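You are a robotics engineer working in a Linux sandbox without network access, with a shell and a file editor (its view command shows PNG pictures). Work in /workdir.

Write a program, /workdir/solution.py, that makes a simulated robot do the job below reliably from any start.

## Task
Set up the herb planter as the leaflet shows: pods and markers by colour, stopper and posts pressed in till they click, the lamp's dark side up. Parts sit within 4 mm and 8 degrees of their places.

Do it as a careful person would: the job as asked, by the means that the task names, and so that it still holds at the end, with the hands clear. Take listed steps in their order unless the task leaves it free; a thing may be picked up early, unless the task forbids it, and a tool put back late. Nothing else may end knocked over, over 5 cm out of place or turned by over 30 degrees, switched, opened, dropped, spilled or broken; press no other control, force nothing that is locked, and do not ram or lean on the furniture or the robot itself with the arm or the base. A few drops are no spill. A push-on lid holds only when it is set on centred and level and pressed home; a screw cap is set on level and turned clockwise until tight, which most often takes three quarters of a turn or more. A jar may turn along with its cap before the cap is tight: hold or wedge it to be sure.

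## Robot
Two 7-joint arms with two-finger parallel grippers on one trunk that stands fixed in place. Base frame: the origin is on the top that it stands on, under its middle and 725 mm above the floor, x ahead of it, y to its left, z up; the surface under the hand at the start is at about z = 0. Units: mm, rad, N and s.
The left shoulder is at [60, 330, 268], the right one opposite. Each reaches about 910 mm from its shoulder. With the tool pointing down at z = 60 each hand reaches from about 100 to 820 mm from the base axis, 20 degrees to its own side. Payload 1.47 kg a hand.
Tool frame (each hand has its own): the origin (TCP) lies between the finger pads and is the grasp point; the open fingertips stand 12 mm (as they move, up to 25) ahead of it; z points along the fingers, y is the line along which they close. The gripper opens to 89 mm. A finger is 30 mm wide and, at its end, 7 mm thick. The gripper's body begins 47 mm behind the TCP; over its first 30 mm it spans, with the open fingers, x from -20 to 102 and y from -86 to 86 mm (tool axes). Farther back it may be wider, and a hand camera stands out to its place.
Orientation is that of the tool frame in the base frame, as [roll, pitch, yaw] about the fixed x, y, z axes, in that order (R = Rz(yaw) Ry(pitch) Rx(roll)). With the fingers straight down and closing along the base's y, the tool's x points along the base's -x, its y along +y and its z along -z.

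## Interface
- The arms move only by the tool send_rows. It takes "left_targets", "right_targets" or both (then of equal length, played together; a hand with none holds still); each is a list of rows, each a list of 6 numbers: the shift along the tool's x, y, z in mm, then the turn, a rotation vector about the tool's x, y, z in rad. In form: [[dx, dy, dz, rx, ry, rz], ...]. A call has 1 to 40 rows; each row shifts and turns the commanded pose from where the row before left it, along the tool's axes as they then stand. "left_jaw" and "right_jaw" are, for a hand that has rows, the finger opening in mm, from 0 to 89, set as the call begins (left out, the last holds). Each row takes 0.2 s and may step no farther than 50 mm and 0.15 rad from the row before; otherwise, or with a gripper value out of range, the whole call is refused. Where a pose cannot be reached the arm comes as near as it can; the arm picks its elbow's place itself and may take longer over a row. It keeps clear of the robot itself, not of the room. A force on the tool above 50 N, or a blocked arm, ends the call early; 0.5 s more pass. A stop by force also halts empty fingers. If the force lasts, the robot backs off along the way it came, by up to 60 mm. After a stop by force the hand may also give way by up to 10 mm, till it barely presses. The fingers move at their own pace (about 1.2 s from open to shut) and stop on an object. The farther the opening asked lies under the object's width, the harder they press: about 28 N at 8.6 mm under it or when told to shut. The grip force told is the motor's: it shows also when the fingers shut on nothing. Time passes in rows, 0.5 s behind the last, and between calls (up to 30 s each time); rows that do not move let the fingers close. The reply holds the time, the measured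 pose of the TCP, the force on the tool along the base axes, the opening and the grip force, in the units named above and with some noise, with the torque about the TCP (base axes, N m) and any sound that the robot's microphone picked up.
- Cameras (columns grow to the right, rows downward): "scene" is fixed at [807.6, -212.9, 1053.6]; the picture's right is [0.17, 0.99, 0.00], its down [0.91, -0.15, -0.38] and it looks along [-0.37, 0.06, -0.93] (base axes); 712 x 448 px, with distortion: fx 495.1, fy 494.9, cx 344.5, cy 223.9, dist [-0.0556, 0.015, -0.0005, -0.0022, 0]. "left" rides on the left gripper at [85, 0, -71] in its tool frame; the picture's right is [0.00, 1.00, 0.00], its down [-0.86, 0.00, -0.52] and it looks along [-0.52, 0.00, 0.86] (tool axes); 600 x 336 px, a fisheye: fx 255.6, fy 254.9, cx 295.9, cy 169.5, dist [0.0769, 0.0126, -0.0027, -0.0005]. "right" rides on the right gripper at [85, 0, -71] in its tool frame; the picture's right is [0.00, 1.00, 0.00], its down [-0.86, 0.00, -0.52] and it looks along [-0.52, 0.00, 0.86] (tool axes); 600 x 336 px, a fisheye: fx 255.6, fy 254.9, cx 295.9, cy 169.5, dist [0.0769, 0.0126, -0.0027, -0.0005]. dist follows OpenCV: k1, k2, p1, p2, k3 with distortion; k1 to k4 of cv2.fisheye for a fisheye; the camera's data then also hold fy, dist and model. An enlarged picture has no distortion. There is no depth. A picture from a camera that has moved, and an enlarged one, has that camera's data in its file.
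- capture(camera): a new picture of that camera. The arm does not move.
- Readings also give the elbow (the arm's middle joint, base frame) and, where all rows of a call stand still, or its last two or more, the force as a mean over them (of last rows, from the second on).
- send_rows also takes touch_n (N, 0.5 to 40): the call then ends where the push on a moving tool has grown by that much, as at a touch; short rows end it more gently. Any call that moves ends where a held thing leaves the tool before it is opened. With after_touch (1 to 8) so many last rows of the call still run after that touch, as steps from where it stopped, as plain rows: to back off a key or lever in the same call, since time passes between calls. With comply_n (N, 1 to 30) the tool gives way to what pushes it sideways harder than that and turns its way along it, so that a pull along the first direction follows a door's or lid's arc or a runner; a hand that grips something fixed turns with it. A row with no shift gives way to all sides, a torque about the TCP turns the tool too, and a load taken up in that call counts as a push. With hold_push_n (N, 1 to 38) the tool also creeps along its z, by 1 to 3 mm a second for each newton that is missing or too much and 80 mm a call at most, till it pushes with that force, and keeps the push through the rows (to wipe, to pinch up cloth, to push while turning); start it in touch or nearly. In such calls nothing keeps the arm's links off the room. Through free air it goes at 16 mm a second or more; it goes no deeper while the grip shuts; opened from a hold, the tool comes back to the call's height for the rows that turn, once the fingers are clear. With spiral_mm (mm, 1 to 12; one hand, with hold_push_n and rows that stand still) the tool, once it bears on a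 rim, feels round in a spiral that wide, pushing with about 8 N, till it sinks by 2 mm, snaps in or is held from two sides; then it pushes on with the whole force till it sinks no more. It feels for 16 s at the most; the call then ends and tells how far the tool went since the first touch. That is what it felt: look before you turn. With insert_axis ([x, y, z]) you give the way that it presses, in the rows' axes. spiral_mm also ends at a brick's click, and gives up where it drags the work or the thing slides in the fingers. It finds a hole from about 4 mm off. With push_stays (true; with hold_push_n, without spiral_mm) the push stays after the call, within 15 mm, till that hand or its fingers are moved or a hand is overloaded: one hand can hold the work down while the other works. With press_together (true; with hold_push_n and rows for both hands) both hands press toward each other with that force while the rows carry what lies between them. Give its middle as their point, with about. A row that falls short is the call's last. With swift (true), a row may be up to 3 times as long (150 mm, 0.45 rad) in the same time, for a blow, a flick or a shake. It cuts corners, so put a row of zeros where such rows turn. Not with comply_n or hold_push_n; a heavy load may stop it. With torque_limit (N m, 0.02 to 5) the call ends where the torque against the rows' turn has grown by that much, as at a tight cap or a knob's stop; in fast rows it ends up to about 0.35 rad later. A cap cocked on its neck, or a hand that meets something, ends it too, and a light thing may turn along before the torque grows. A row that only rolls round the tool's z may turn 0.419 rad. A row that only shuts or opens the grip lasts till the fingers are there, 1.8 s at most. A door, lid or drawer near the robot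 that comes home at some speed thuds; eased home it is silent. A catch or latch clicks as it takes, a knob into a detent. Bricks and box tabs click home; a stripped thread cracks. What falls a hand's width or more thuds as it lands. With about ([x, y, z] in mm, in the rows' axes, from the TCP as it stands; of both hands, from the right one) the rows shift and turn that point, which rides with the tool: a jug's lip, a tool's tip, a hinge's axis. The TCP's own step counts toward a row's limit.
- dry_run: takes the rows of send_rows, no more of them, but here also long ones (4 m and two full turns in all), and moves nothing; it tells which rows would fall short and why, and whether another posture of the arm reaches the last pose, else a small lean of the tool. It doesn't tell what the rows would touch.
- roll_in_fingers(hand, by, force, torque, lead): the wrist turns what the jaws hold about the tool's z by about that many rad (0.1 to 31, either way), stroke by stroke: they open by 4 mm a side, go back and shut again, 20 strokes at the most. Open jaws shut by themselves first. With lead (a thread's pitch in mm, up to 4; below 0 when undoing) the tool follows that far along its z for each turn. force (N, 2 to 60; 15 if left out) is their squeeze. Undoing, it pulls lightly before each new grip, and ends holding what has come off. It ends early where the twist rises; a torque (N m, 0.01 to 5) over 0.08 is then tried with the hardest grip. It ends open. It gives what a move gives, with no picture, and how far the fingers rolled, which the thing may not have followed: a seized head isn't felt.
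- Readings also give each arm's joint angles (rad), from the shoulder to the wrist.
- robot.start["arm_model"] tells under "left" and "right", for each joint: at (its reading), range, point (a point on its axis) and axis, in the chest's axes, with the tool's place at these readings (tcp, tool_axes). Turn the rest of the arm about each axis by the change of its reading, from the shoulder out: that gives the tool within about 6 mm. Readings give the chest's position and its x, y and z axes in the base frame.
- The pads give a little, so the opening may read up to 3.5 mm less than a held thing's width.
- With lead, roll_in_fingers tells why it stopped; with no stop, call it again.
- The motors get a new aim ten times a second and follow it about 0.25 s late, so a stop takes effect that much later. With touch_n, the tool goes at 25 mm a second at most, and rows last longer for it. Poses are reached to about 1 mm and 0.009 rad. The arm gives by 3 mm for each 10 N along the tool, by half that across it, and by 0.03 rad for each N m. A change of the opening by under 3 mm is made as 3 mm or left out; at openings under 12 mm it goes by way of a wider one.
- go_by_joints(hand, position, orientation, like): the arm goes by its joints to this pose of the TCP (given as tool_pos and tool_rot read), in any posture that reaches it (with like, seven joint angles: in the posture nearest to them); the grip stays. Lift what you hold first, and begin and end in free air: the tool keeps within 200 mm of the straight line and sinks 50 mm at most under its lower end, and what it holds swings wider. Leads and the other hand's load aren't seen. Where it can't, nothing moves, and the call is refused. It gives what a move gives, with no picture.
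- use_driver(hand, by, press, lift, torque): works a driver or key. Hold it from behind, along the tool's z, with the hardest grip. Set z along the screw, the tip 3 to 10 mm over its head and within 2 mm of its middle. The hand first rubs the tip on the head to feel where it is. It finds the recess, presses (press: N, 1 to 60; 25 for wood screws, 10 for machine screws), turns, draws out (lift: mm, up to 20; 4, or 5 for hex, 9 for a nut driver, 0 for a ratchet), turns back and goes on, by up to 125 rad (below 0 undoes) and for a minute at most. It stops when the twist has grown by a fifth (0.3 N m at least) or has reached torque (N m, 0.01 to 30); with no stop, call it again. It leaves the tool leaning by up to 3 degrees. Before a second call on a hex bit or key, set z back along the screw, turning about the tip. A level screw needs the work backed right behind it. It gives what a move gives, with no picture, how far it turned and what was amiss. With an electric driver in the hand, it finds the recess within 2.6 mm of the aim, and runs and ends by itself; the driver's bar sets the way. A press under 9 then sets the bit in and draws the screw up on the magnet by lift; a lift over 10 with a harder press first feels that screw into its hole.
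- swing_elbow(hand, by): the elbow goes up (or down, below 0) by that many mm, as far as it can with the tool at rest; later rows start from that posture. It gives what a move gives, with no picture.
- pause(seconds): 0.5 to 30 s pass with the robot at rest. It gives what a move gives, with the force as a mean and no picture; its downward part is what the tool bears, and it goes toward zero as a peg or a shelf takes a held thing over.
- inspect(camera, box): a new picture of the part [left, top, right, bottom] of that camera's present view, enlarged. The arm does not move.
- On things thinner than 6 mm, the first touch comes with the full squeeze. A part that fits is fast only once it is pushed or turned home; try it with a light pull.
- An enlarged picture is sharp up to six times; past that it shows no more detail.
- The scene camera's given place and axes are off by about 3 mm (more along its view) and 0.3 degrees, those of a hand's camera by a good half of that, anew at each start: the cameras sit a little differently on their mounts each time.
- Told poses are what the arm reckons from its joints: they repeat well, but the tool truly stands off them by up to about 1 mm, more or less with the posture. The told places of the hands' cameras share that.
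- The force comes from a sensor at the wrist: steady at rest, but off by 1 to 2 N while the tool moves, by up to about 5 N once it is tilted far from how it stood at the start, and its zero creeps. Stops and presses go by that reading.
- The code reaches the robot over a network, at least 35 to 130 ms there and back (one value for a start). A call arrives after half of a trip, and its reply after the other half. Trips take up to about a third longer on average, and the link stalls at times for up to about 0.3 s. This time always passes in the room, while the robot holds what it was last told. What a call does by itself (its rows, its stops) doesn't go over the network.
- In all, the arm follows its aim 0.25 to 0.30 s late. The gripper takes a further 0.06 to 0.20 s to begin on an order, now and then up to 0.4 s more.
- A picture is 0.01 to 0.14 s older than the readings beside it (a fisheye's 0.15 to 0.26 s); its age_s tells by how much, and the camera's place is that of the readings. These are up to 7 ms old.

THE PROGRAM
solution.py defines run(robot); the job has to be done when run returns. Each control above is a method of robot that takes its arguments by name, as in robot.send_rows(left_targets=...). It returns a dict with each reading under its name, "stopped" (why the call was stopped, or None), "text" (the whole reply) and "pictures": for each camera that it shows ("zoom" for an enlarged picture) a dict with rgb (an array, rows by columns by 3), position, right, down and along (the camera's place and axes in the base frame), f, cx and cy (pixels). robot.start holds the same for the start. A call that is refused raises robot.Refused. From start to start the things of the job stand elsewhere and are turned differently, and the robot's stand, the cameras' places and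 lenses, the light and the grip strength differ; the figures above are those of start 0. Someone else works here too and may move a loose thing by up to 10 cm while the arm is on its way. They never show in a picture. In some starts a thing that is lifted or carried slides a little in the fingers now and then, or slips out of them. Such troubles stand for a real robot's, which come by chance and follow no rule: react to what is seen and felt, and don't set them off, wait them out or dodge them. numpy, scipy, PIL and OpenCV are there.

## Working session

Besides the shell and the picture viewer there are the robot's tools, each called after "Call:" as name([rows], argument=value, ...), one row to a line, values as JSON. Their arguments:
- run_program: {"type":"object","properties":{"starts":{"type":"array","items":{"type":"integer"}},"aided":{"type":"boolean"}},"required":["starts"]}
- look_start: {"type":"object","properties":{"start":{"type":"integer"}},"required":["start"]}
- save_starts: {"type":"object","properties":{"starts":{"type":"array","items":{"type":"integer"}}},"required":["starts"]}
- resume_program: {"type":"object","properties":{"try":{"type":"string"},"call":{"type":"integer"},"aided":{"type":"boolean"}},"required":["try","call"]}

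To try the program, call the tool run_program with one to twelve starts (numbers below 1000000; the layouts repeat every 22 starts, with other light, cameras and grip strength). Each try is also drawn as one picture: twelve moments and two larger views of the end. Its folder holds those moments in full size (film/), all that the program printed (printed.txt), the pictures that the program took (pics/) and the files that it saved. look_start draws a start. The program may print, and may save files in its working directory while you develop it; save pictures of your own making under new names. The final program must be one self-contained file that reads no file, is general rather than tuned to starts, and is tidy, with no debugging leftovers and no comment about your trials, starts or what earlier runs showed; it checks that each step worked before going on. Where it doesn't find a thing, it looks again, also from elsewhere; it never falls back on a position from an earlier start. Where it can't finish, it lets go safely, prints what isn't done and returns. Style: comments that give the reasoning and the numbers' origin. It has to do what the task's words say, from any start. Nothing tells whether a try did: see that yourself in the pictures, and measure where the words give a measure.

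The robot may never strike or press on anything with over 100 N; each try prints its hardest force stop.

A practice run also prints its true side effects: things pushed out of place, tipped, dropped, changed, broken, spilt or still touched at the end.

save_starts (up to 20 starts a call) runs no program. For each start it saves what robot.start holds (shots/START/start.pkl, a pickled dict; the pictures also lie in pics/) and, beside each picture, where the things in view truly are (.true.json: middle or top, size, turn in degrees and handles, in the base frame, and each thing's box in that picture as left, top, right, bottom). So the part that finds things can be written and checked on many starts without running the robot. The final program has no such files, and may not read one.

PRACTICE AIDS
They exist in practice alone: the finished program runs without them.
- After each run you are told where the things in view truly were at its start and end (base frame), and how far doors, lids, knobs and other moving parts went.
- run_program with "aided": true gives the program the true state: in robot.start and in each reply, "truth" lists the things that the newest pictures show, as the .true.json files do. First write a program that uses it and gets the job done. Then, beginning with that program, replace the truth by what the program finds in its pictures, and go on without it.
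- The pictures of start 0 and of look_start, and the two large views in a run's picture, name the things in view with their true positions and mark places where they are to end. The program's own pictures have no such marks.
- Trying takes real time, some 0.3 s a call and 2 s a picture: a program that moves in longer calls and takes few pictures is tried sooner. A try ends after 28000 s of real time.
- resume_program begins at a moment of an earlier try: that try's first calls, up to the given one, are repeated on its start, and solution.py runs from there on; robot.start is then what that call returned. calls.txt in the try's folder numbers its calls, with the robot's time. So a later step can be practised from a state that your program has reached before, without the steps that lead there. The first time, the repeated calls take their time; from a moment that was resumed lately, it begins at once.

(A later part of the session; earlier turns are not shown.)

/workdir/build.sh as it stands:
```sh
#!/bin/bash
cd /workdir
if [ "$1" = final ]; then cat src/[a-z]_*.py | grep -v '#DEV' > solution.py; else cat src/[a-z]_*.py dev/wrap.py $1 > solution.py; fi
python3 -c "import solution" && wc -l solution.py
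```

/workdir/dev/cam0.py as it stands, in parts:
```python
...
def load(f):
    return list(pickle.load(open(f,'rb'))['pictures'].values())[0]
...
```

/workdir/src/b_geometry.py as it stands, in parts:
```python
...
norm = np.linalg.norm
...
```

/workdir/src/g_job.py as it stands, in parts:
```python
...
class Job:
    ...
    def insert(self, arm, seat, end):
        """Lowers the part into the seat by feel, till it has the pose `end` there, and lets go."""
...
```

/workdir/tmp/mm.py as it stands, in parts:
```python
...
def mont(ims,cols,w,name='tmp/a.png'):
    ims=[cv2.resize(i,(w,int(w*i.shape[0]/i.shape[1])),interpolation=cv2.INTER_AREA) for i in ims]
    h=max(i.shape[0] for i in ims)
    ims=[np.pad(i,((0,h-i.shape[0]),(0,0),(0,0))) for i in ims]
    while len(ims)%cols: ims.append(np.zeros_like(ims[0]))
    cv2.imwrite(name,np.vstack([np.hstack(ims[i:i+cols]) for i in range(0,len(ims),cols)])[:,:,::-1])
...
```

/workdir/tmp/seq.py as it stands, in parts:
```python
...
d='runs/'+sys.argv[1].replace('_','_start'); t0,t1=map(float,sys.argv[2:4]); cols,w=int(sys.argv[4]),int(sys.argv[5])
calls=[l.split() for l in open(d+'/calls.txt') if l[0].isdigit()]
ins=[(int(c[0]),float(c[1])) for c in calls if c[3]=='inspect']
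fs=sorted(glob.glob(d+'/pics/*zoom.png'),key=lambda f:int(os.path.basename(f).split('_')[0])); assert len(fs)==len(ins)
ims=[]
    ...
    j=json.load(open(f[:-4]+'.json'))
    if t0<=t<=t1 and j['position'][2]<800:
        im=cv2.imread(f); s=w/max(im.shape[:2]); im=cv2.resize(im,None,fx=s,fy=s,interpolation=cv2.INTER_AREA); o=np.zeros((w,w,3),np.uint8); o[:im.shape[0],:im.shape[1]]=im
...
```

```bash
cd /workdir && ./build.sh final && cp solution.py final_v2.py && awk 'length>120' solution.py; grep -n "DEV\|pickle\|log(\|open(\|truth" solution.py; python3 -m pyflakes solution.py 2>&1 | head
```

```text
2006 solution.py
python3.13: No module named pyflakes
```

Call:
run_program(starts=[231,232,233,234,235,236,237,238,239,240,241,242])

```text
start 231: the program ran to its end; ended at 691 s after 601 calls; force stops 0; side effects: none; picture: runs/035_start231/film.png
truly, at the start (base frame, mm): herb planter middle [530.0, 64.0, 42.0], turned 88.0 degrees; seed basket middle [507.0, -246.0, 34.0], turned -158.0 degrees; green seed pod middle [475.0, -164.0, 36.0], turned -93.0 degrees; seedling dome middle [639.0, 83.0, 31.0], turned 131.0 degrees; green herb marker middle [405.0, 367.0, 52.0], turned 88.0 degrees; seed basket middle [404.0, -290.0, 28.0], turned -173.0 degrees; purple seed pod middle [483.0, 279.0, 36.0], turned 23.0 degrees; seedling dome middle [650.0, 185.0, 31.0], turned -151.0 degrees; purple herb marker middle [529.0, 364.0, 52.0], turned 88.0 degrees; seed basket middle [378.0, -167.0, 34.0], turned 88.0 degrees; red seed pod middle [558.0, -174.0, 36.0], turned -164.0 degrees; seedling dome middle [671.0, 358.0, 27.0], turned 70.0 degrees; red herb marker middle [467.0, 366.0, 52.0], turned 88.0 degrees; grow lamp middle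 [410.0, 67.0, 59.0], turned 88.0 degrees; filler stopper middle [432.0, 317.0, 22.0], turned 88.0 degrees; lamp post middle [375.0, -112.0, 79.0], turned 88.0 degrees
truly, at the end (base frame, mm): herb planter middle [530.0, 64.0, 42.0], turned 88.0 degrees; seed basket middle [541.0, -7.0, 62.0], turned -144.0 degrees; green seed pod middle [541.0, -7.0, 68.0], turned -84.0 degrees; seedling dome middle [542.0, 63.0, 91.0], turned 95.0 degrees; green herb marker middle [499.0, 29.0, 80.0], turned -92.0 degrees; seed basket middle [543.0, 63.0, 62.0], turned -53.0 degrees; purple seed pod middle [544.0, 62.0, 68.0], turned -4.0 degrees; seedling dome middle [539.0, -7.0, 91.0], turned 177.0 degrees; purple herb marker middle [500.0, 99.0, 80.0], turned -92.0 degrees; seed basket middle [545.0, 133.0, 62.0], turned -2.0 degrees; red seed pod middle [545.0, 133.0, 68.0], turned -125.0 degrees; seedling dome middle [544.0, 133.0, 91.0], turned 13.0 degrees; red herb marker middle [502.0, 169.0, 80.0], turned -92.0 degrees; grow lamp middle [507.0, 64.0, 167.0], turned 88.0 degrees; filler stopper middle [548.0, -65.0, 74.0], turned 144.0 degrees; lamp post middle [512.0, 198.0, 107.0], turned -158.0 degrees
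Setback: the purple pod is not between the fingers.
The planter is set up.

start 232: the program ran to its end; ended at 708 s after 564 calls; force stops 0; side effects: none; picture: runs/035_start232/film.png
truly, at the start (base frame, mm): herb planter middle [540.0, -69.0, 42.0], turned 135.0 degrees; seed basket middle [676.0, -368.0, 34.0], turned -22.0 degrees; green seed pod middle [656.0, -257.0, 36.0], turned 69.0 degrees; seedling dome middle [567.0, 60.0, 31.0], turned 65.0 degrees; green herb marker middle [233.0, 48.0, 52.0], turned 135.0 degrees; seed basket middle [791.0, -389.0, 22.0], turned -162.0 degrees; purple seed pod middle [349.0, 23.0, 36.0], turned 135.0 degrees; seedling dome middle [407.0, 91.0, 31.0], turned 57.0 degrees; purple herb marker middle [320.0, 136.0, 52.0], turned 135.0 degrees; seed basket middle [605.0, -337.0, 34.0], turned 135.0 degrees; red seed pod middle [740.0, -231.0, 36.0], turned -84.0 degrees; seedling dome middle [484.0, 128.0, 31.0], turned 147.0 degrees; red herb marker middle [277.0, 92.0, 52.0], turned 135.0 degrees; grow lamp middle [456.0, -154.0, 59.0], turned 135.0 degrees; filler stopper middle [289.0, 33.0, 22.0], turned 135.0 degrees; lamp post middle [562.0, -302.0, 79.0], turned 135.0 degrees
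truly, at the end (base frame, mm): herb planter middle [540.0, -69.0, 42.0], turned 135.0 degrees; seed basket middle [598.0, -108.0, 62.0], turned -21.0 degrees; green seed pod middle [598.0, -108.0, 68.0], turned 82.0 degrees; seedling dome middle [500.0, -10.0, 91.0], turned 10.0 degrees; green herb marker middle [545.0, -115.0, 80.0], turned -45.0 degrees; seed basket middle [500.0, -11.0, 62.0], turned -139.0 degrees; purple seed pod middle [549.0, -60.0, 68.0], turned 160.0 degrees; seedling dome middle [597.0, -108.0, 91.0], turned 44.0 degrees; purple herb marker middle [495.0, -65.0, 80.0], turned -45.0 degrees; seed basket middle [549.0, -59.0, 62.0], turned -54.0 degrees; red seed pod middle [499.0, -10.0, 68.0], turned -44.0 degrees; seedling dome middle [548.0, -59.0, 91.0], turned 89.0 degrees; red herb marker middle [443.0, -16.0, 80.0], turned -45.0 degrees; grow lamp middle [524.0, -84.0, 167.0], turned 135.0 degrees; filler stopper middle [647.0, -143.0, 74.0], turned -174.0 degrees; lamp post middle [430.0, 10.0, 107.0], turned -131.0 degrees
The planter is set up.

start 233: the program ran to its end; ended at 774 s after 611 calls; force stops 0; side effects: none; picture: runs/035_start233/film.png
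truly, at the start (base frame, mm): herb planter middle [538.0, 225.0, 42.0], turned 178.0 degrees; seed basket middle [850.0, 175.0, 34.0], turned 67.0 degrees; green seed pod middle [752.0, 170.0, 36.0], turned 175.0 degrees; seedling dome middle [583.0, 326.0, 31.0], turned -160.0 degrees; green herb marker middle [235.0, 99.0, 52.0], turned 178.0 degrees; seed basket middle [869.0, 82.0, 34.0], turned -74.0 degrees; purple seed pod middle [336.0, 161.0, 36.0], turned 178.0 degrees; seedling dome middle [444.0, 365.0, 26.0], turned 178.0 degrees; purple herb marker middle [238.0, 223.0, 52.0], turned 178.0 degrees; seed basket middle [803.0, 81.0, 34.0], turned -82.0 degrees; red seed pod middle [728.0, 272.0, 36.0], turned 22.0 degrees; seedling dome middle [369.0, 339.0, 31.0], turned -125.0 degrees; red herb marker middle [236.0, 161.0, 52.0], turned 178.0 degrees; grow lamp middle [535.0, 105.0, 59.0], turned 178.0 degrees; filler stopper middle [285.0, 127.0, 22.0], turned 178.0 degrees; lamp post middle [714.0, 71.0, 79.0], turned 178.0 degrees
truly, at the end (base frame, mm): herb planter middle [538.0, 225.0, 42.0], turned 178.0 degrees; seed basket middle [609.0, 235.0, 62.0], turned 83.0 degrees; green seed pod middle [609.0, 236.0, 68.0], turned 166.0 degrees; seedling dome middle [608.0, 235.0, 91.0], turned -121.0 degrees; green herb marker middle [571.0, 195.0, 80.0], turned -2.0 degrees; seed basket middle [540.0, 239.0, 62.0], turned -76.0 degrees; purple seed pod middle [541.0, 239.0, 68.0], turned -150.0 degrees; seedling dome middle [469.0, 239.0, 91.0], turned -108.0 degrees; purple herb marker middle [503.0, 196.0, 80.0], turned 178.0 degrees; seed basket middle [469.0, 239.0, 62.0], turned -60.0 degrees; red seed pod middle [470.0, 238.0, 68.0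], turned 11.0 degrees; seedling dome middle [541.0, 239.0, 91.0], turned -136.0 degrees; red herb marker middle [433.0, 198.0, 80.0], turned 179.0 degrees; grow lamp middle [538.0, 203.0, 167.0], turned 178.0 degrees; filler stopper middle [667.0, 244.0, 74.0], turned -68.0 degrees; lamp post middle [404.0, 207.0, 107.0], turned -66.0 degrees
The planter is set up.

start 234: the program ran to its end; ended at 725 s after 610 calls; force stops 0; side effects: none; picture: runs/035_start234/film.png
truly, at the start (base frame, mm): herb planter middle [530.0, -150.0, 42.0], turned 90.0 degrees; seed basket middle [462.0, -511.0, 28.0], turned -146.0 degrees; green seed pod middle [460.0, -385.0, 36.0], turned 90.0 degrees; seedling dome middle [660.0, 194.0, 25.0], turned 90.0 degrees; green herb marker middle [396.0, 150.0, 52.0], turned 90.0 degrees; seed basket middle [344.0, -512.0, 27.0], turned 146.0 degrees; purple seed pod middle [480.0, 42.0, 36.0], turned 68.0 degrees; seedling dome middle [636.0, 28.0, 31.0], turned -64.0 degrees; purple herb marker middle [520.0, 150.0, 52.0], turned 90.0 degrees; seed basket middle [405.0, -392.0, 34.0], turned 97.0 degrees; red seed pod middle [588.0, -388.0, 36.0], turned -79.0 degrees; seedling dome middle [667.0, -165.0, 26.0], turned 26.0 degrees; red herb marker middle [458.0, 150.0, 52.0], turned 90.0 degrees; grow lamp middle [410.0, -150.0, 59.0], turned 90.0 degrees; filler stopper middle [425.0, 100.0, 22.0], turned 90.0 degrees; lamp post middle [380.0, -330.0, 79.0], turned 90.0 degrees
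truly, at the end (base frame, mm): herb planter middle [530.0, -150.0, 42.0], turned 90.0 degrees; seed basket middle [542.0, -80.0, 62.0], turned -80.0 degrees; green seed pod middle [544.0, -220.0, 68.0], turned 131.0 degrees; seedling dome middle [542.0, -151.0, 91.0], turned 3.0 degrees; green herb marker middle [499.0, -184.0, 80.0], turned 90.0 degrees; seed basket middle [543.0, -150.0, 62.0], turned -135.0 degrees; purple seed pod middle [543.0, -151.0, 68.0], turned 22.0 degrees; seedling dome middle [542.0, -220.0, 91.0], turned -52.0 degrees; purple herb marker middle [500.0, -114.0, 80.0], turned 90.0 degrees; seed basket middle [543.0, -219.0, 62.0], turned 148.0 degrees; red seed pod middle [542.0, -80.0, 68.0], turned -38.0 degrees; seedling dome middle [541.0, -80.0, 91.0], turned 86.0 degrees; red herb marker middle [501.0, -45.0, 80.0], turned 90.0 degrees; grow lamp middle [508.0, -149.0, 167.0], turned 90.0 degrees; filler stopper middle [552.0, -278.0, 74.0], turned -60.0 degrees; lamp post middle [508.0, -16.0, 107.0], turned 157.0 degrees
The planter is set up.

start 235: the program ran to its end; ended at 695 s after 587 calls; force stops 0; side effects: none; picture: runs/035_start235/film.png
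truly, at the start (base frame, mm): herb planter middle [552.0, -156.0, 42.0], turned 135.0 degrees; seed basket middle [643.0, -454.0, 34.0], turned -25.0 degrees; green seed pod middle [653.0, -371.0, 36.0], turned -164.0 degrees; seedling dome middle [648.0, -61.0, 26.0], turned -61.0 degrees; green herb marker middle [245.0, -38.0, 52.0], turned 135.0 degrees; seed basket middle [734.0, -511.0, 22.0], turned -105.0 degrees; purple seed pod middle [382.0, -31.0, 36.0], turned -24.0 degrees; seedling dome middle [404.0, 117.0, 31.0], turned -74.0 degrees; purple herb marker middle [332.0, 49.0, 52.0], turned 135.0 degrees; seed basket middle [696.0, -139.0, 34.0], turned -163.0 degrees; red seed pod middle [759.0, -243.0, 36.0], turned -109.0 degrees; seedling dome middle [434.0, 13.0, 31.0], turned 150.0 degrees; red herb marker middle [288.0, 6.0, 52.0], turned 135.0 degrees; grow lamp middle [467.0, -240.0, 59.0], turned 135.0 degrees; filler stopper middle [301.0, -53.0, 22.0], turned 135.0 degrees; lamp post middle [573.0, -389.0, 79.0], turned 135.0 degrees
truly, at the end (base frame, mm): herb planter middle [551.0, -156.0, 42.0], turned 135.0 degrees; seed basket middle [611.0, -197.0, 62.0], turned 0.0 degrees; green seed pod middle [611.0, -196.0, 68.0], turned -153.0 degrees; seedling dome middle [510.0, -97.0, 91.0], turned -106.0 degrees; green herb marker middle [555.0, -202.0, 80.0], turned -45.0 degrees; seed basket middle [509.0, -97.0, 62.0], turned -34.0 degrees; purple seed pod middle [561.0, -146.0, 68.0], turned -157.0 degrees; seedling dome middle [610.0, -196.0, 91.0], turned -112.0 degrees; purple herb marker middle [506.0, -153.0, 80.0], turned -45.0 degrees; seed basket middle [561.0, -146.0, 62.0], turned -179.0 degrees; red seed pod middle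 [510.0, -97.0, 68.0], turned -78.0 degrees; seedling dome middle [561.0, -147.0, 91.0], turned 48.0 degrees; red herb marker middle [456.0, -104.0, 80.0], turned -45.0 degrees; grow lamp middle [535.0, -171.0, 167.0], turned 135.0 degrees; filler stopper middle [658.0, -231.0, 74.0], turned 176.0 degrees; lamp post middle [631.0, -266.0, 107.0], turned 143.0 degrees
Setback: the purple pod is not between the fingers.
The planter is set up.

start 236: the program ran to its end; ended at 739 s after 623 calls; force stops 0; side effects: none; picture: runs/035_start236/film.png
truly, at the start (base frame, mm): herb planter middle [530.0, -50.0, 42.0], turned 90.0 degrees; seed basket middle [501.0, -425.0, 22.0], turned -159.0 degrees; green seed pod middle [460.0, -285.0, 36.0], turned 90.0 degrees; seedling dome middle [335.0, 244.0, 26.0], turned -146.0 degrees; green herb marker middle [396.0, 250.0, 52.0], turned 90.0 degrees; seed basket middle [425.0, -406.0, 28.0], turned -40.0 degrees; purple seed pod middle [497.0, 180.0, 36.0], turned 69.0 degrees; seedling dome middle [644.0, 222.0, 31.0], turned 155.0 degrees; purple herb marker middle [520.0, 250.0, 52.0], turned 90.0 degrees; seed basket middle [373.0, -302.0, 34.0], turned 64.0 degrees; red seed pod middle [571.0, -318.0, 36.0], turned -41.0 degrees; seedling dome middle [626.0, -69.0, 31.0], turned -2.0 degrees; red herb marker middle [458.0, 250.0, 52.0], turned 90.0 degrees; grow lamp middle [410.0, -50.0, 59.0], turned 90.0 degrees; filler stopper middle [425.0, 200.0, 22.0], turned 90.0 degrees; lamp post middle [380.0, -230.0, 79.0], turned 90.0 degrees
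truly, at the end (base frame, mm): herb planter middle [530.0, -50.0, 42.0], turned 90.0 degrees; seed basket middle [543.0, -119.0, 62.0], turned -108.0 degrees; green seed pod middle [544.0, -120.0, 68.0], turned 103.0 degrees; seedling dome middle [542.0, -48.0, 91.0], turned -45.0 degrees; green herb marker middle [501.0, -85.0, 80.0], turned 90.0 degrees; seed basket middle [542.0, -49.0, 62.0], turned 85.0 degrees; purple seed pod middle [542.0, -49.0, 68.0], turned 44.0 degrees; seedling dome middle [542.0, 20.0, 91.0], turned 106.0 degrees; purple herb marker middle [500.0, -15.0, 80.0], turned 90.0 degrees; seed basket middle [543.0, 21.0, 62.0], turned 46.0 degrees; red seed pod middle [543.0, 20.0, 68.0], turned 21.0 degrees; seedling dome middle [543.0, -119.0, 91.0], turned 19.0 degrees; red herb marker middle [501.0, 55.0, 80.0], turned 90.0 degrees; grow lamp middle [509.0, -49.0, 167.0], turned 90.0 degrees; filler stopper middle [552.0, -178.0, 74.0], turned 106.0 degrees; lamp post middle [508.0, -184.0, 107.0], turned 82.0 degrees
The planter is set up.

start 237: the program ran to its end; ended at 791 s after 629 calls; force stops 0; side effects: none; picture: runs/035_start237/film.png
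truly, at the start (base frame, mm): herb planter middle [530.0, 0.0, 42.0], turned 90.0 degrees; seed basket middle [496.0, -361.0, 27.0], turned -14.0 degrees; green seed pod middle [460.0, -235.0, 36.0], turned 90.0 degrees; seedling dome middle [371.0, -45.0, 31.0], turned -89.0 degrees; green herb marker middle [396.0, 300.0, 52.0], turned 90.0 degrees; seed basket middle [326.0, -307.0, 22.0], turned -104.0 degrees; purple seed pod middle [460.0, 200.0, 36.0], turned 90.0 degrees; seedling dome middle [624.0, 283.0, 31.0], turned -77.0 degrees; purple herb marker middle [520.0, 300.0, 52.0], turned 90.0 degrees; seed basket middle [301.0, -100.0, 22.0], turned 80.0 degrees; red seed pod middle [563.0, -224.0, 36.0], turned 128.0 degrees; seedling dome middle [660.0, 127.0, 28.0], turned -48.0 degrees; red herb marker middle [458.0, 300.0, 52.0], turned 90.0 degrees; grow lamp middle [410.0, 0.0, 59.0], turned 90.0 degrees; filler stopper middle [425.0, 250.0, 22.0], turned 90.0 degrees; lamp post middle [380.0, -180.0, 79.0], turned 90.0 degrees
truly, at the end (base frame, mm): herb planter middle [530.0, 0.0, 42.0], turned 90.0 degrees; seed basket middle [543.0, -70.0, 62.0], turned 30.0 degrees; green seed pod middle [542.0, -70.0, 68.0], turned 109.0 degrees; seedling dome middle [543.0, 70.0, 91.0], turned -128.0 degrees; green herb marker middle [499.0, -35.0, 80.0], turned 90.0 degrees; seed basket middle [542.0, 0.0, 62.0], turned -169.0 degrees; purple seed pod middle [543.0, 0.0, 68.0], turned 80.0 degrees; seedling dome middle [543.0, -70.0, 91.0], turned -110.0 degrees; purple herb marker middle [500.0, 35.0, 80.0], turned 90.0 degrees; seed basket middle [543.0, 71.0, 62.0], turned -43.0 degrees; red seed pod middle [544.0, 71.0, 68.0], turned 146.0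 degrees; seedling dome middle [542.0, -2.0, 91.0], turned -105.0 degrees; red herb marker middle [500.0, 105.0, 80.0], turned 90.0 degrees; grow lamp middle [508.0, 0.0, 167.0], turned 90.0 degrees; filler stopper middle [552.0, -128.0, 74.0], turned 137.0 degrees; lamp post middle [508.0, 134.0, 107.0], turned -149.0 degrees
The planter is set up.

start 238: the program ran to its end; ended at 749 s after 630 calls; force stops 0; side effects: none; picture: runs/035_start238/film.png
truly, at the start (base frame, mm): herb planter middle [540.0, 235.0, 42.0], turned 178.0 degrees; seed basket middle [832.0, 176.0, 34.0], turned -14.0 degrees; green seed pod middle [772.0, 156.0, 36.0], turned 178.0 degrees; seedling dome middle [479.0, 63.0, 31.0], turned -91.0 degrees; green herb marker middle [235.0, 114.0, 52.0], turned 178.0 degrees; seed basket middle [908.0, 227.0, 22.0], turned -26.0 degrees; purple seed pod middle [355.0, 153.0, 36.0], turned 75.0 degrees; seedling dome middle [217.0, 334.0, 31.0], turned 17.0 degrees; purple herb marker middle [240.0, 238.0, 52.0], turned 178.0 degrees; seed basket middle [567.0, 3.0, 22.0], turned 1.0 degrees; red seed pod middle [760.0, 265.0, 36.0], turned -139.0 degrees; seedling dome middle [533.0, 352.0, 31.0], turned -24.0 degrees; red herb marker middle [237.0, 176.0, 52.0], turned 178.0 degrees; grow lamp middle [535.0, 115.0, 59.0], turned 178.0 degrees; filler stopper middle [286.0, 141.0, 22.0], turned 178.0 degrees; lamp post middle [714.0, 78.0, 79.0], turned 178.0 degrees
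truly, at the end (base frame, mm): herb planter middle [540.0, 235.0, 42.0], turned 178.0 degrees; seed basket middle [611.0, 244.0, 62.0], turned -17.0 degrees; green seed pod middle [612.0, 244.0, 68.0], turned 176.0 degrees; seedling dome middle [610.0, 244.0, 91.0], turned -11.0 degrees; green herb marker middle [574.0, 205.0, 80.0], turned -2.0 degrees; seed basket middle [541.0, 247.0, 62.0], turned -17.0 degrees; purple seed pod middle [541.0, 247.0, 68.0], turned 153.0 degrees; seedling dome middle [471.0, 251.0, 91.0], turned -96.0 degrees; purple herb marker middle [505.0, 207.0, 80.0], turned 177.0 degrees; seed basket middle [471.0, 251.0, 62.0], turned 133.0 degrees; red seed pod middle [471.0, 251.0, 68.0], turned -142.0 degrees; seedling dome middle [540.0, 247.0, 91.0], turned -82.0 degrees; red herb marker middle [435.0, 211.0, 80.0], turned 178.0 degrees; grow lamp middle [540.0, 214.0, 167.0], turned 178.0 degrees; filler stopper middle [669.0, 252.0, 74.0], turned -67.0 degrees; lamp post middle [405.0, 219.0, 107.0], turned -75.0 degrees
The planter is set up.

start 239: the program ran to its end; ended at 666 s after 551 calls; force stops 0; side effects: none; picture: runs/035_start239/film.png
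truly, at the start (base frame, mm): herb planter middle [548.0, -138.0, 42.0], turned 88.0 degrees; seed basket middle [461.0, -528.0, 21.0], turned 174.0 degrees; green seed pod middle [475.0, -386.0, 36.0], turned 9.0 degrees; seedling dome middle [571.0, 67.0, 31.0], turned 88.0 degrees; green herb marker middle [426.0, 167.0, 52.0], turned 88.0 degrees; seed basket middle [393.0, -489.0, 28.0], turned 21.0 degrees; purple seed pod middle [503.0, 51.0, 36.0], turned -179.0 degrees; seedling dome middle [629.0, 149.0, 31.0], turned 88.0 degrees; purple herb marker middle [550.0, 162.0, 52.0], turned 88.0 degrees; seed basket middle [366.0, -211.0, 34.0], turned 176.0 degrees; red seed pod middle [582.0, -379.0, 36.0], turned -69.0 degrees; seedling dome middle [662.0, -29.0, 31.0], turned -71.0 degrees; red herb marker middle [488.0, 165.0, 52.0], turned 88.0 degrees; grow lamp middle [428.0, -133.0, 59.0], turned 88.0 degrees; filler stopper middle [453.0, 116.0, 22.0], turned 88.0 degrees; lamp post middle [391.0, -312.0, 79.0], turned 88.0 degrees
truly, at the end (base frame, mm): herb planter middle [548.0, -138.0, 42.0], turned 88.0 degrees; seed basket middle [563.0, -68.0, 62.0], turned -33.0 degrees; green seed pod middle [558.0, -206.0, 68.0], turned 24.0 degrees; seedling dome middle [558.0, -208.0, 91.0], turned 68.0 degrees; green herb marker middle [517.0, -172.0, 80.0], turned 88.0 degrees; seed basket middle [561.0, -138.0, 62.0], turned 110.0 degrees; purple seed pod middle [561.0, -137.0, 68.0], turned 145.0 degrees; seedling dome middle [563.0, -68.0, 91.0], turned 38.0 degrees; purple herb marker middle [519.0, -102.0, 80.0], turned 88.0 degrees; seed basket middle [558.0, -207.0, 62.0], turned -174.0 degrees; red seed pod middle [564.0, -69.0, 68.0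], turned -28.0 degrees; seedling dome middle [559.0, -138.0, 91.0], turned -39.0 degrees; red herb marker middle [523.0, -31.0, 80.0], turned 87.0 degrees; grow lamp middle [526.0, -136.0, 167.0], turned 88.0 degrees; filler stopper middle [565.0, -266.0, 74.0], turned 152.0 degrees; lamp post middle [520.0, -271.0, 107.0], turned 95.0 degrees
The planter is set up.

start 240: the program ran to its end; ended at 696 s after 574 calls; force stops 0; side effects: none; picture: runs/035_start240/film.png
truly, at the start (base frame, mm): herb planter middle [529.0, -52.0, 42.0], turned -85.0 degrees; seed basket middle [397.0, -448.0, 22.0], turned 49.0 degrees; green seed pod middle [462.0, -278.0, 36.0], turned 89.0 degrees; seedling dome middle [608.0, 162.0, 31.0], turned -17.0 degrees; green herb marker middle [409.0, 258.0, 52.0], turned 89.0 degrees; seed basket middle [386.0, -346.0, 34.0], turned 89.0 degrees; purple seed pod middle [490.0, 171.0, 36.0], turned 22.0 degrees; seedling dome middle [661.0, 309.0, 25.0], turned -51.0 degrees; purple herb marker middle [533.0, 256.0, 52.0], turned 89.0 degrees; seed basket middle [598.0, -313.0, 34.0], turned 14.0 degrees; red seed pod middle [516.0, -270.0, 36.0], turned -173.0 degrees; seedling dome middle [656.0, -46.0, 31.0], turned -161.0 degrees; red herb marker middle [471.0, 257.0, 52.0], turned 89.0 degrees; grow lamp middle [417.0, -42.0, 59.0], turned 89.0 degrees; filler stopper middle [437.0, 208.0, 22.0], turned 89.0 degrees; lamp post middle [383.0, -221.0, 79.0], turned 89.0 degrees
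truly, at the end (base frame, mm): herb planter middle [529.0, -52.0, 42.0], turned -85.0 degrees; seed basket middle [518.0, -53.0, 62.0], turned 94.0 degrees; green seed pod middle [511.0, 18.0, 68.0], turned 129.0 degrees; seedling dome middle [517.0, -53.0, 91.0], turned -60.0 degrees; green herb marker middle [556.0, -15.0, 80.0], turned 95.0 degrees; seed basket middle [511.0, 17.0, 62.0], turned 128.0 degrees; purple seed pod middle [518.0, -52.0, 68.0], turned -11.0 degrees; seedling dome middle [523.0, -122.0, 91.0], turned -158.0 degrees; purple herb marker middle [562.0, -84.0, 80.0], turned 94.0 degrees; seed basket middle [522.0, -123.0, 62.0], turned 51.0 degrees; red seed pod middle [523.0, -123.0, 68.0], turned -149.0 degrees; seedling dome middle [511.0, 16.0, 91.0], turned -132.0 degrees; red herb marker middle [569.0, -154.0, 80.0], turned 95.0 degrees; grow lamp middle [552.0, -51.0, 167.0], turned 95.0 degrees; filler stopper middle [496.0, 74.0, 74.0], turned 132.0 degrees; lamp post middle [562.0, -184.0, 107.0], turned 132.0 degrees
The planter is set up.

start 241: the program ran to its end; ended at 743 s after 618 calls; force stops 0; side effects: none; picture: runs/035_start241/film.png
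truly, at the start (base frame, mm): herb planter middle [490.0, -21.0, 42.0], turned 135.0 degrees; seed basket middle [723.0, -175.0, 34.0], turned 66.0 degrees; green seed pod middle [607.0, -236.0, 36.0], turned 135.0 degrees; seedling dome middle [355.0, 246.0, 31.0], turned 173.0 degrees; green herb marker middle [183.0, 96.0, 52.0], turned 135.0 degrees; seed basket middle [754.0, -281.0, 22.0], turned -85.0 degrees; purple seed pod middle [299.0, 71.0, 36.0], turned 135.0 degrees; seedling dome middle [148.0, 44.0, 26.0], turned -3.0 degrees; purple herb marker middle [271.0, 184.0, 52.0], turned 135.0 degrees; seed basket middle [426.0, -209.0, 34.0], turned -29.0 degrees; red seed pod middle [650.0, -202.0, 36.0], turned 131.0 degrees; seedling dome middle [588.0, 64.0, 28.0], turned 146.0 degrees; red herb marker middle [227.0, 140.0, 52.0], turned 135.0 degrees; grow lamp middle [406.0, -106.0, 59.0], turned 135.0 degrees; filler stopper middle [239.0, 81.0, 22.0], turned 135.0 degrees; lamp post middle [512.0, -254.0, 79.0], turned 135.0 degrees
truly, at the end (base frame, mm): herb planter middle [490.0, -21.0, 42.0], turned 135.0 degrees; seed basket middle [500.0, -13.0, 62.0], turned 91.0 degrees; green seed pod middle [550.0, -61.0, 68.0], turned 145.0 degrees; seedling dome middle [549.0, -61.0, 91.0], turned 114.0 degrees; green herb marker middle [494.0, -67.0, 80.0], turned -45.0 degrees; seed basket middle [449.0, 38.0, 62.0], turned -30.0 degrees; purple seed pod middle [499.0, -13.0, 68.0], turned 162.0 degrees; seedling dome middle [449.0, 37.0, 91.0], turned -62.0 degrees; purple herb marker middle [445.0, -17.0, 80.0], turned -44.0 degrees; seed basket middle [550.0, -61.0, 62.0], turned -33.0 degrees; red seed pod middle [450.0, 37.0, 68.0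], turned 171.0 degrees; seedling dome middle [499.0, -12.0, 91.0], turned 72.0 degrees; red herb marker middle [394.0, 32.0, 80.0], turned -45.0 degrees; grow lamp middle [474.0, -36.0, 167.0], turned 135.0 degrees; filler stopper middle [597.0, -95.0, 74.0], turned -169.0 degrees; lamp post middle [379.0, 58.0, 107.0], turned -129.0 degrees
Setback: the right hand was stopped on its way.
The planter is set up.

start 242: the program ran to its end; ended at 805 s after 671 calls; force stops 0; side effects: none; picture: runs/035_start242/film.png
truly, at the start (base frame, mm): herb planter middle [481.0, -156.0, 42.0], turned 135.0 degrees; seed basket middle [692.0, -337.0, 34.0], turned 168.0 degrees; green seed pod middle [622.0, -363.0, 36.0], turned 163.0 degrees; seedling dome middle [474.0, 12.0, 31.0], turned 73.0 degrees; green herb marker middle [174.0, -38.0, 52.0], turned 135.0 degrees; seed basket middle [666.0, -527.0, 21.0], turned 48.0 degrees; purple seed pod middle [286.0, -36.0, 36.0], turned 103.0 degrees; seedling dome middle [306.0, 127.0, 31.0], turned 134.0 degrees; purple herb marker middle [262.0, 49.0, 52.0], turned 135.0 degrees; seed basket middle [544.0, -424.0, 34.0], turned 135.0 degrees; red seed pod middle [658.0, -216.0, 36.0], turned 73.0 degrees; seedling dome middle [374.0, 80.0, 31.0], turned -28.0 degrees; red herb marker middle [218.0, 6.0, 52.0], turned 135.0 degrees; grow lamp middle [396.0, -240.0, 59.0], turned 135.0 degrees; filler stopper middle [230.0, -53.0, 22.0], turned 135.0 degrees; lamp post middle [502.0, -389.0, 79.0], turned 135.0 degrees
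truly, at the end (base frame, mm): herb planter middle [481.0, -156.0, 42.0], turned 135.0 degrees; seed basket middle [540.0, -196.0, 62.0], turned -173.0 degrees; green seed pod middle [540.0, -197.0, 68.0], turned -174.0 degrees; seedling dome middle [539.0, -196.0, 91.0], turned 26.0 degrees; green herb marker middle [484.0, -200.0, 80.0], turned -45.0 degrees; seed basket middle [440.0, -96.0, 62.0], turned 91.0 degrees; purple seed pod middle [490.0, -146.0, 68.0], turned 96.0 degrees; seedling dome middle [489.0, -147.0, 91.0], turned 22.0 degrees; purple herb marker middle [433.0, -152.0, 80.0], turned -45.0 degrees; seed basket middle [490.0, -146.0, 62.0], turned -151.0 degrees; red seed pod middle [441.0, -96.0, 68.0], turned 116.0 degrees; seedling dome middle [440.0, -97.0, 91.0], turned -97.0 degrees; red herb marker middle [385.0, -103.0, 80.0], turned -45.0 degrees; grow lamp middle [466.0, -172.0, 167.0], turned 135.0 degrees; filler stopper middle [587.0, -230.0, 74.0], turned -89.0 degrees; lamp post middle [560.0, -266.0, 107.0], turned 149.0 degrees
Setback: the stopper is not between the fingers.
The planter is set up.
```

```bash
cd /workdir && ls runs/035_start241 && cat > tmp/w1.py <<'E'
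import numpy as np
# planter(x,y,yaw); baskets; pods g,p,r; domes; markers g,p,r (x,y,yaw); lamp; stopper; post
D={231:((530,64,88),[(541,-7),(543,63),(545,133)],[(541,-7),(544,62),(545,133)],[(542,63),(539,-7),(544,133)],[(499,29,-92),(500,99,-92),(502,169,-92)],(507,64,88),(548,-65),(512,198)),
232:((540,-69,135),[(598,-108),(500,-11),(549,-59)],[(598,-108),(549,-60),(499,-10)],[(500,-10),(597,-108),(548,-59)],[(545,-115,-45),(495,-65,-45),(443,-16,-45)],(524,-84,135),(647,-143),(430,10)),
233:((538,225,178),[(609,235),(540,239),(469,239)],[(609,236),(541,239),(470,238)],[(608,235),(469,239),(541,239)],[(571,195,-2),(503,196,178),(433,198,179)],(538,203,178),(667,244),(404,207)),
234:((530,-150,90),[(542,-80),(543,-150),(543,-219)],[(544,-220),(543,-151),(542,-80)],[(542,-151),(542,-220),(541,-80)],[(499,-184,90),(500,-114,90),(501,-45,90)],(508,-149,90),(552,-278),(508,-16)),
235:((551,-156,135),[(611,-197),(509,-97),(561,-146)],[(611,-196),(561,-146),(510,-97)],[(510,-97),(610,-196),(561,-147)],[(555,-202,-45),(506,-153,-45),(456,-104,-45)],(535,-171,135),(658,-231),(631,-266)),
236:((530,-50,90),[(543,-119),(542,-49),(543,21)],[(544,-120),(542,-49),(543,20)],[(542,-48),(542,20),(543,-119)],[(501,-85,90),(500,-15,90),(501,55,90)],(509,-49,90),(552,-178),(508,-184)),
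237:((530,0,90),[(543,-70),(542,0),(543,71)],[(542,-70),(543,0),(544,71)],[(543,70),(543,-70),(542,-2)],[(499,-35,90),(500,35,90),(500,105,90)],(508,0,90),(552,-128),(508,134)),
238:((540,235,178),[(611,244),(541,247),(471,251)],[(612,244),(541,247),(471,251)],[(610,244),(471,251),(540,247)],[(574,205,-2),(505,207,177),(435,211,178)],(540,214,178),(669,252),(405,219)),
239:((548,-138,88),[(563,-68),(561,-138),(558,-207)],[(558,-206),(561,-137),(564,-69)],[(558,-208),(563,-68),(559,-138)],[(517,-172,88),(519,-102,88),(523,-31,87)],(526,-136,88),(565,-266),(520,-271)),
240:((529,-52,-85),[(518,-53),(511,17),(522,-123)],[(511,18),(518,-52),(523,-123)],[(517,-53),(523,-122),(511,16)],[(556,-15,95),(562,-84,94),(569,-154,95)],(552,-51,95),(496,74),(562,-184)),
241:((490,-21,135),[(500,-13),(449,38),(550,-61)],[(550,-61),(499,-13),(450,37)],[(549,-61),(449,37),(499,-12)],[(494,-67,-45),(445,-17,-44),(394,32,-45)],(474,-36,135),(597,-95),(379,58)),
242:((481,-156,135),[(540,-196),(440,-96),(490,-146)],[(540,-197),(490,-146),(441,-96)],[(539,-196),(489,-147),(440,-97)],[(484,-200,-45),(433,-152,-45),(385,-103,-45)],(466,-172,135),(587,-230),(560,-266))}
W=np.array([(-70,-12),(0,-12),(70,-12)]);M=np.array([(-35,30),(35,30),(105,30)])
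for k,(P,b,p,d,m,l,s,po) in D.items():
    a=np.radians(P[2]);R=np.array([[np.cos(a),-np.sin(a)],[np.sin(a),np.cos(a)]]);loc=lambda v:(np.array(v)[...,:2]-P[:2])@R
    n=lambda v:np.linalg.norm(v,axis=-1).max().round(1); srt=lambda v:v[v[:,0].argsort()]
    print(k,'basket',n(srt(loc(b))-W),'pod',n(loc(p)-W),'dome',n(srt(loc(d))-W),'marker',n(loc(m)-M),'lamp',n(loc(l)-(0,22)),'stopper',n(loc(s)-(-128,-22)),'post',n(abs(loc(po))-(134,22)),'yaw',max(abs((v[2]-P[2]+90)%180-90) for v in m+[l]))
E
python3 tmp/w1.py; python3 - <<'E'
import cv2,numpy as np,glob
ims=[]
for k in range(231,243):
    im=cv2.imread(sorted(glob.glob(f'runs/035_start{k}/film/*.png'))[-1])[40:340,100:540].copy(); cv2.putText(im,str(k),(5,20),0,.7,(0,0,255),2); ims.append(im)
cv2.imwrite('tmp/o.png',np.vstack([np.hstack(ims[i:i+4]) for i in (0,4,8)]))
E
```

```text
calls.txt
film
film.png
pics
printed.txt
solution.py
231 basket 1.6 pod 2.6 dome 0.8 marker 1.9 lamp 1.3 stopper 0.6 post 1.0 yaw 0
232 basket 2.0 pod 2.0 dome 2.2 marker 1.5 lamp 0.7 stopper 1.3 post 0.4 yaw 0
233 basket 2.6 pod 3.3 dome 3.3 marker 1.5 lamp 0.8 stopper 1.5 post 1.0 yaw 1
234 basket 1.4 pod 2.0 dome 1.0 marker 1.4 lamp 1.0 stopper 0.0 post 0.0 yaw 0
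235 basket 2.1 pod 2.3 dome 1.6 marker 1.1 lamp 0.7 stopper 0.9 post 0.9 yaw 0
236 basket 1.4 pod 2.0 dome 2.0 marker 1.0 lamp 1.4 stopper 0.0 post 0.0 yaw 0
237 basket 1.4 pod 2.2 dome 2.0 marker 1.0 lamp 0.0 stopper 0.0 post 0.0 yaw 0
238 basket 1.7 pod 1.7 dome 1.7 marker 2.5 lamp 1.3 stopper 0.6 post 1.3 yaw 1
239 basket 1.4 pod 2.4 dome 1.1 marker 1.7 lamp 1.2 stopper 0.9 post 1.3 yaw 1
240 basket 1.2 pod 1.4 dome 0.8 marker 1.0 lamp 1.4 stopper 0.4 post 0.7 yaw 1
241 basket 2.3 pod 2.3 dome 1.4 marker 1.1 lamp 0.7 stopper 1.3 post 0.7 yaw 1
242 basket 2.0 pod 2.3 dome 1.0 marker 2.1 lamp 0.7 stopper 1.0 post 0.4 yaw 0
```

View /workdir/tmp/o.png

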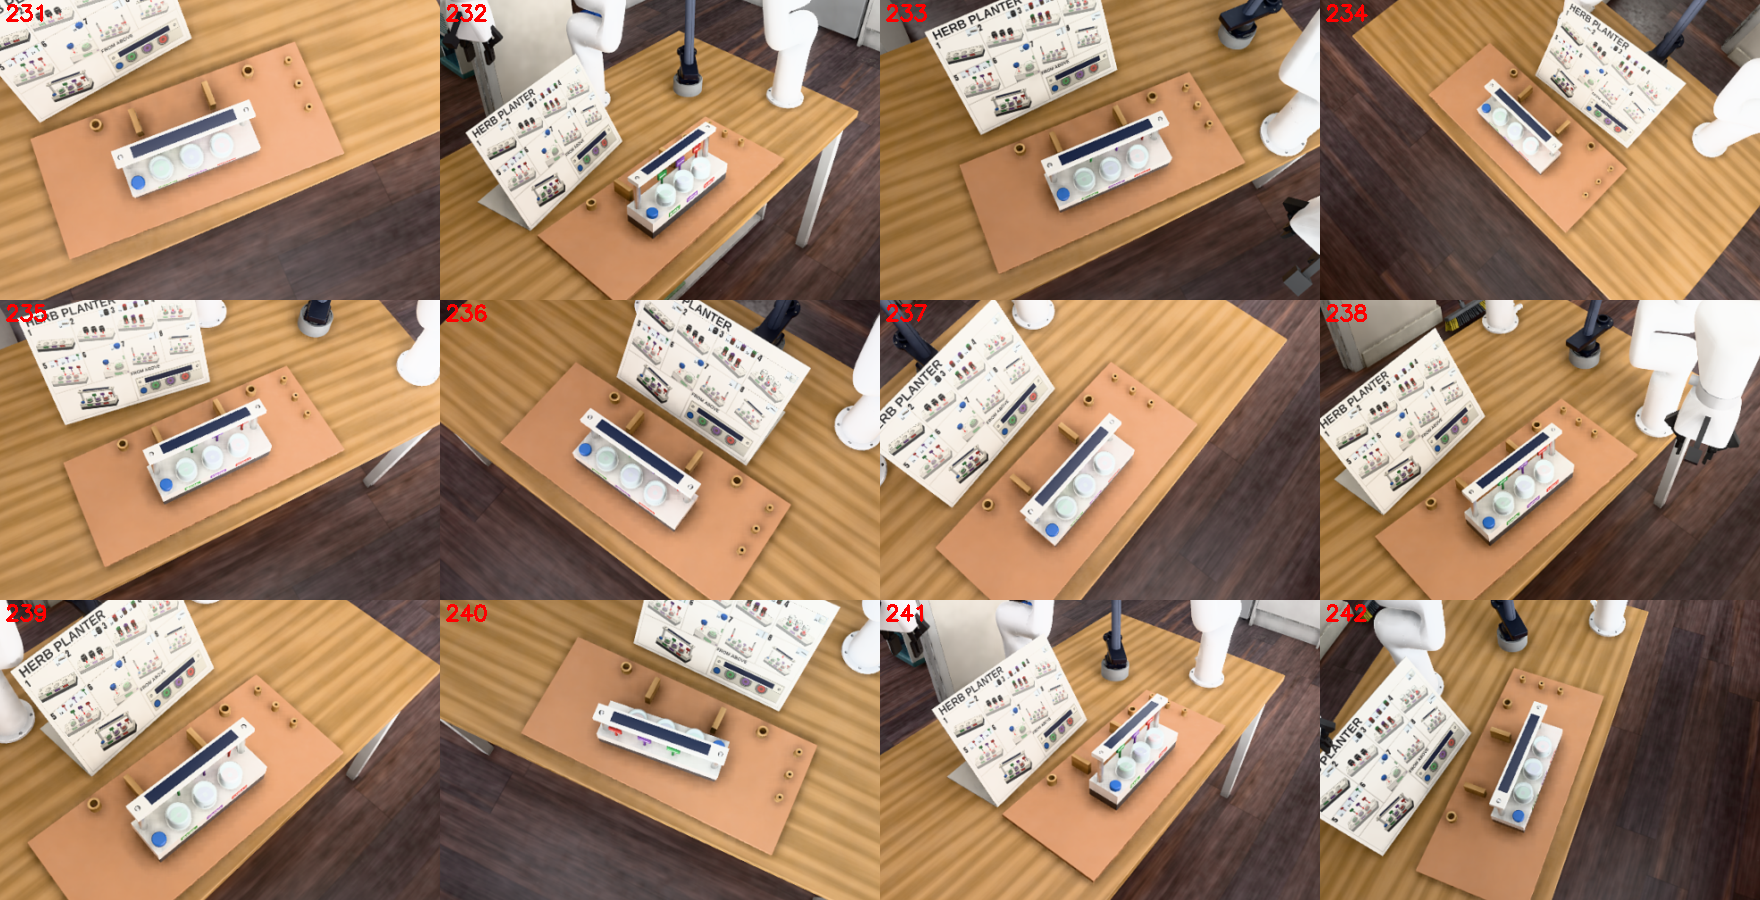

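View /workdir/runs/035_start241/film.png

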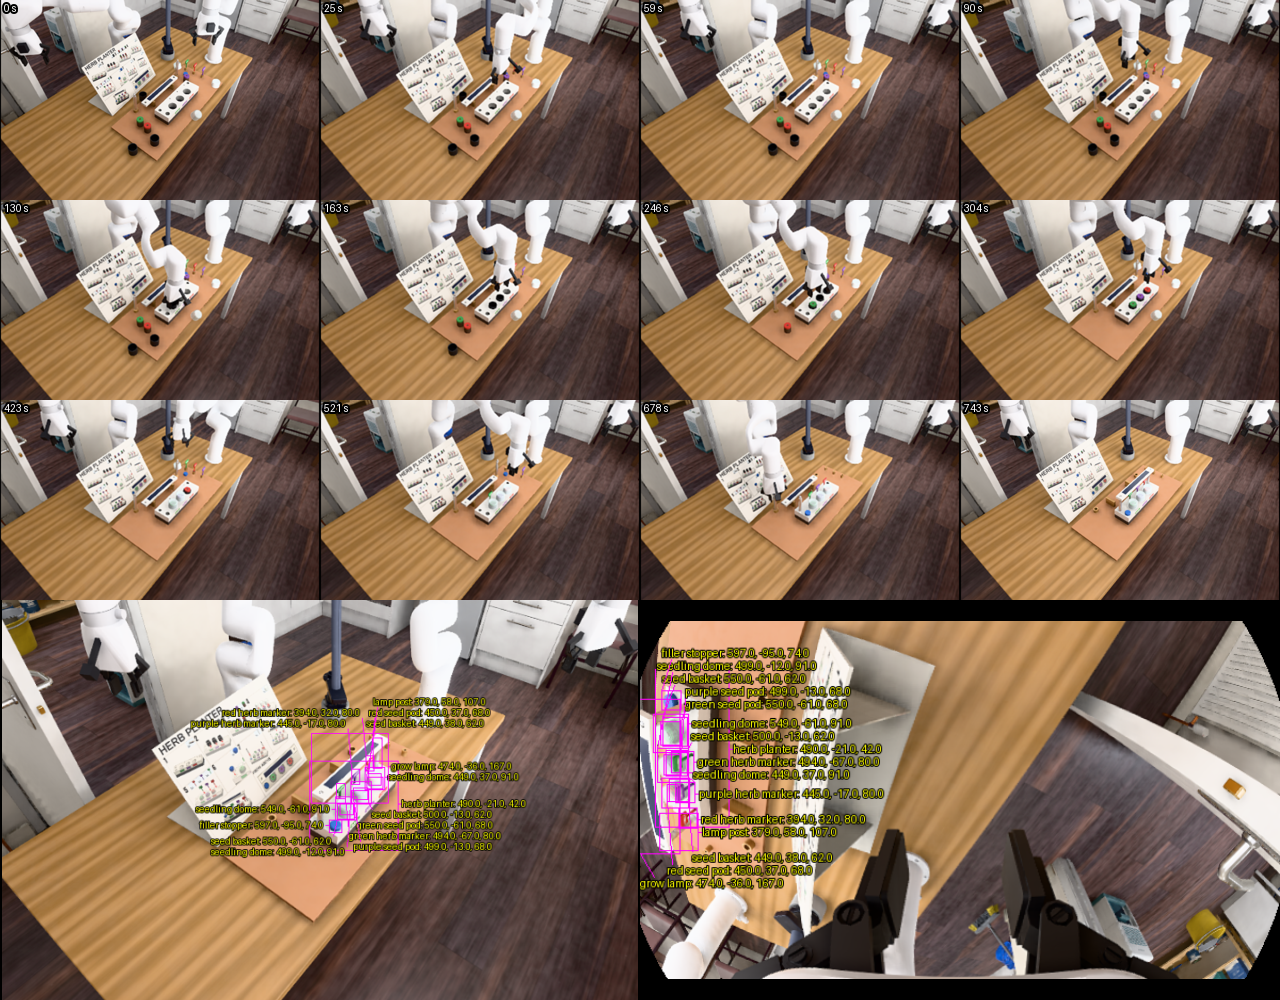

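```bash
cd /workdir && grep -n -i "pole\|mast" src/*.py | head; cat tmp/seq.py; python3 - <<'E'
import glob,os,json,cv2,numpy as np,sys
sys.path.insert(0,'tmp'); from mm import *
ims=[]
for k in (231,235,242,241):
    d=f'runs/035_start{k}'
    calls=[l.split() for l in open(d+'/calls.txt')]; ins=[c for c in calls if c[3]=='inspect']
    fs=sorted(glob.glob(d+'/pics/*zoom.png'),key=lambda f:int(os.path.basename(f).split('_')[0]))
    pos=np.array([json.load(open(f[:-4]+'.json'))['position'] for f in fs]); scene=np.linalg.norm(pos-pos[0],axis=1)<1
    starts=[i for i in range(1,len(fs)) if scene[i] and not scene[i-1]]; i=starts[1]; print(k,[(ins[s][0],ins[s][1]) for s in starts],len(fs),len(ins))
    n=next(j for j in range(i,len(fs)) if not scene[j])
    for j in (starts[0],i-2,i-1,i,n):
        im=np.ascontiguousarray(cv2.imread(fs[j])[:,:,::-1]); cv2.putText(im,f'{k} {ins[j][1]}s',(5,35),0,1.2,(255,0,0),3); ims.append(im)
mont(ims,5,380,'tmp/o.png')
E
```

```text
src/d_vision.py:287:MAST = cylinder(62, 0, 210) + cylinder(30, 210, 1000)
src/d_vision.py:302:        holders = sum((seat.kind.holder.moved(seat.pose) for seat in self.empty_holders), MAST)
import sys,glob,os,json,cv2,numpy as np
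d='runs/'+sys.argv[1].replace('_','_start'); t0,t1=map(float,sys.argv[2:4]); cols,w=int(sys.argv[4]),int(sys.argv[5])
calls=[l.split() for l in open(d+'/calls.txt') if l[0].isdigit()]
ins=[(int(c[0]),float(c[1])) for c in calls if c[3]=='inspect']
fs=sorted(glob.glob(d+'/pics/*zoom.png'),key=lambda f:int(os.path.basename(f).split('_')[0])); assert len(fs)==len(ins)
ims=[]
for (n,t),f in zip(ins,fs):
    j=json.load(open(f[:-4]+'.json'))
    if t0<=t<=t1 and j['position'][2]<800:
        im=cv2.imread(f); s=w/max(im.shape[:2]); im=cv2.resize(im,None,fx=s,fy=s,interpolation=cv2.INTER_AREA); o=np.zeros((w,w,3),np.uint8); o[:im.shape[0],:im.shape[1]]=im
        cv2.putText(o,f'{n} {t:.0f}s',(2,14),0,.5,(255,0,0),2); ims.append(o)
ims+=[0*ims[0]]*(-len(ims)%cols)
cv2.imwrite('tmp/o.png',np.vstack([np.hstack(ims[i:i+cols]) for i in range(0,len(ims),cols)]))
231 [('46', '56.3'), ('179', '220.6')] 135 135
235 [('44', '59.4'), ('171', '203.7')] 133 133
242 [('45', '61.3'), ('489', '605.4')] 147 147Traceback (most recent call last):
  File "<stdin>", line 9, in <module>
IndexError: list index out of range
```

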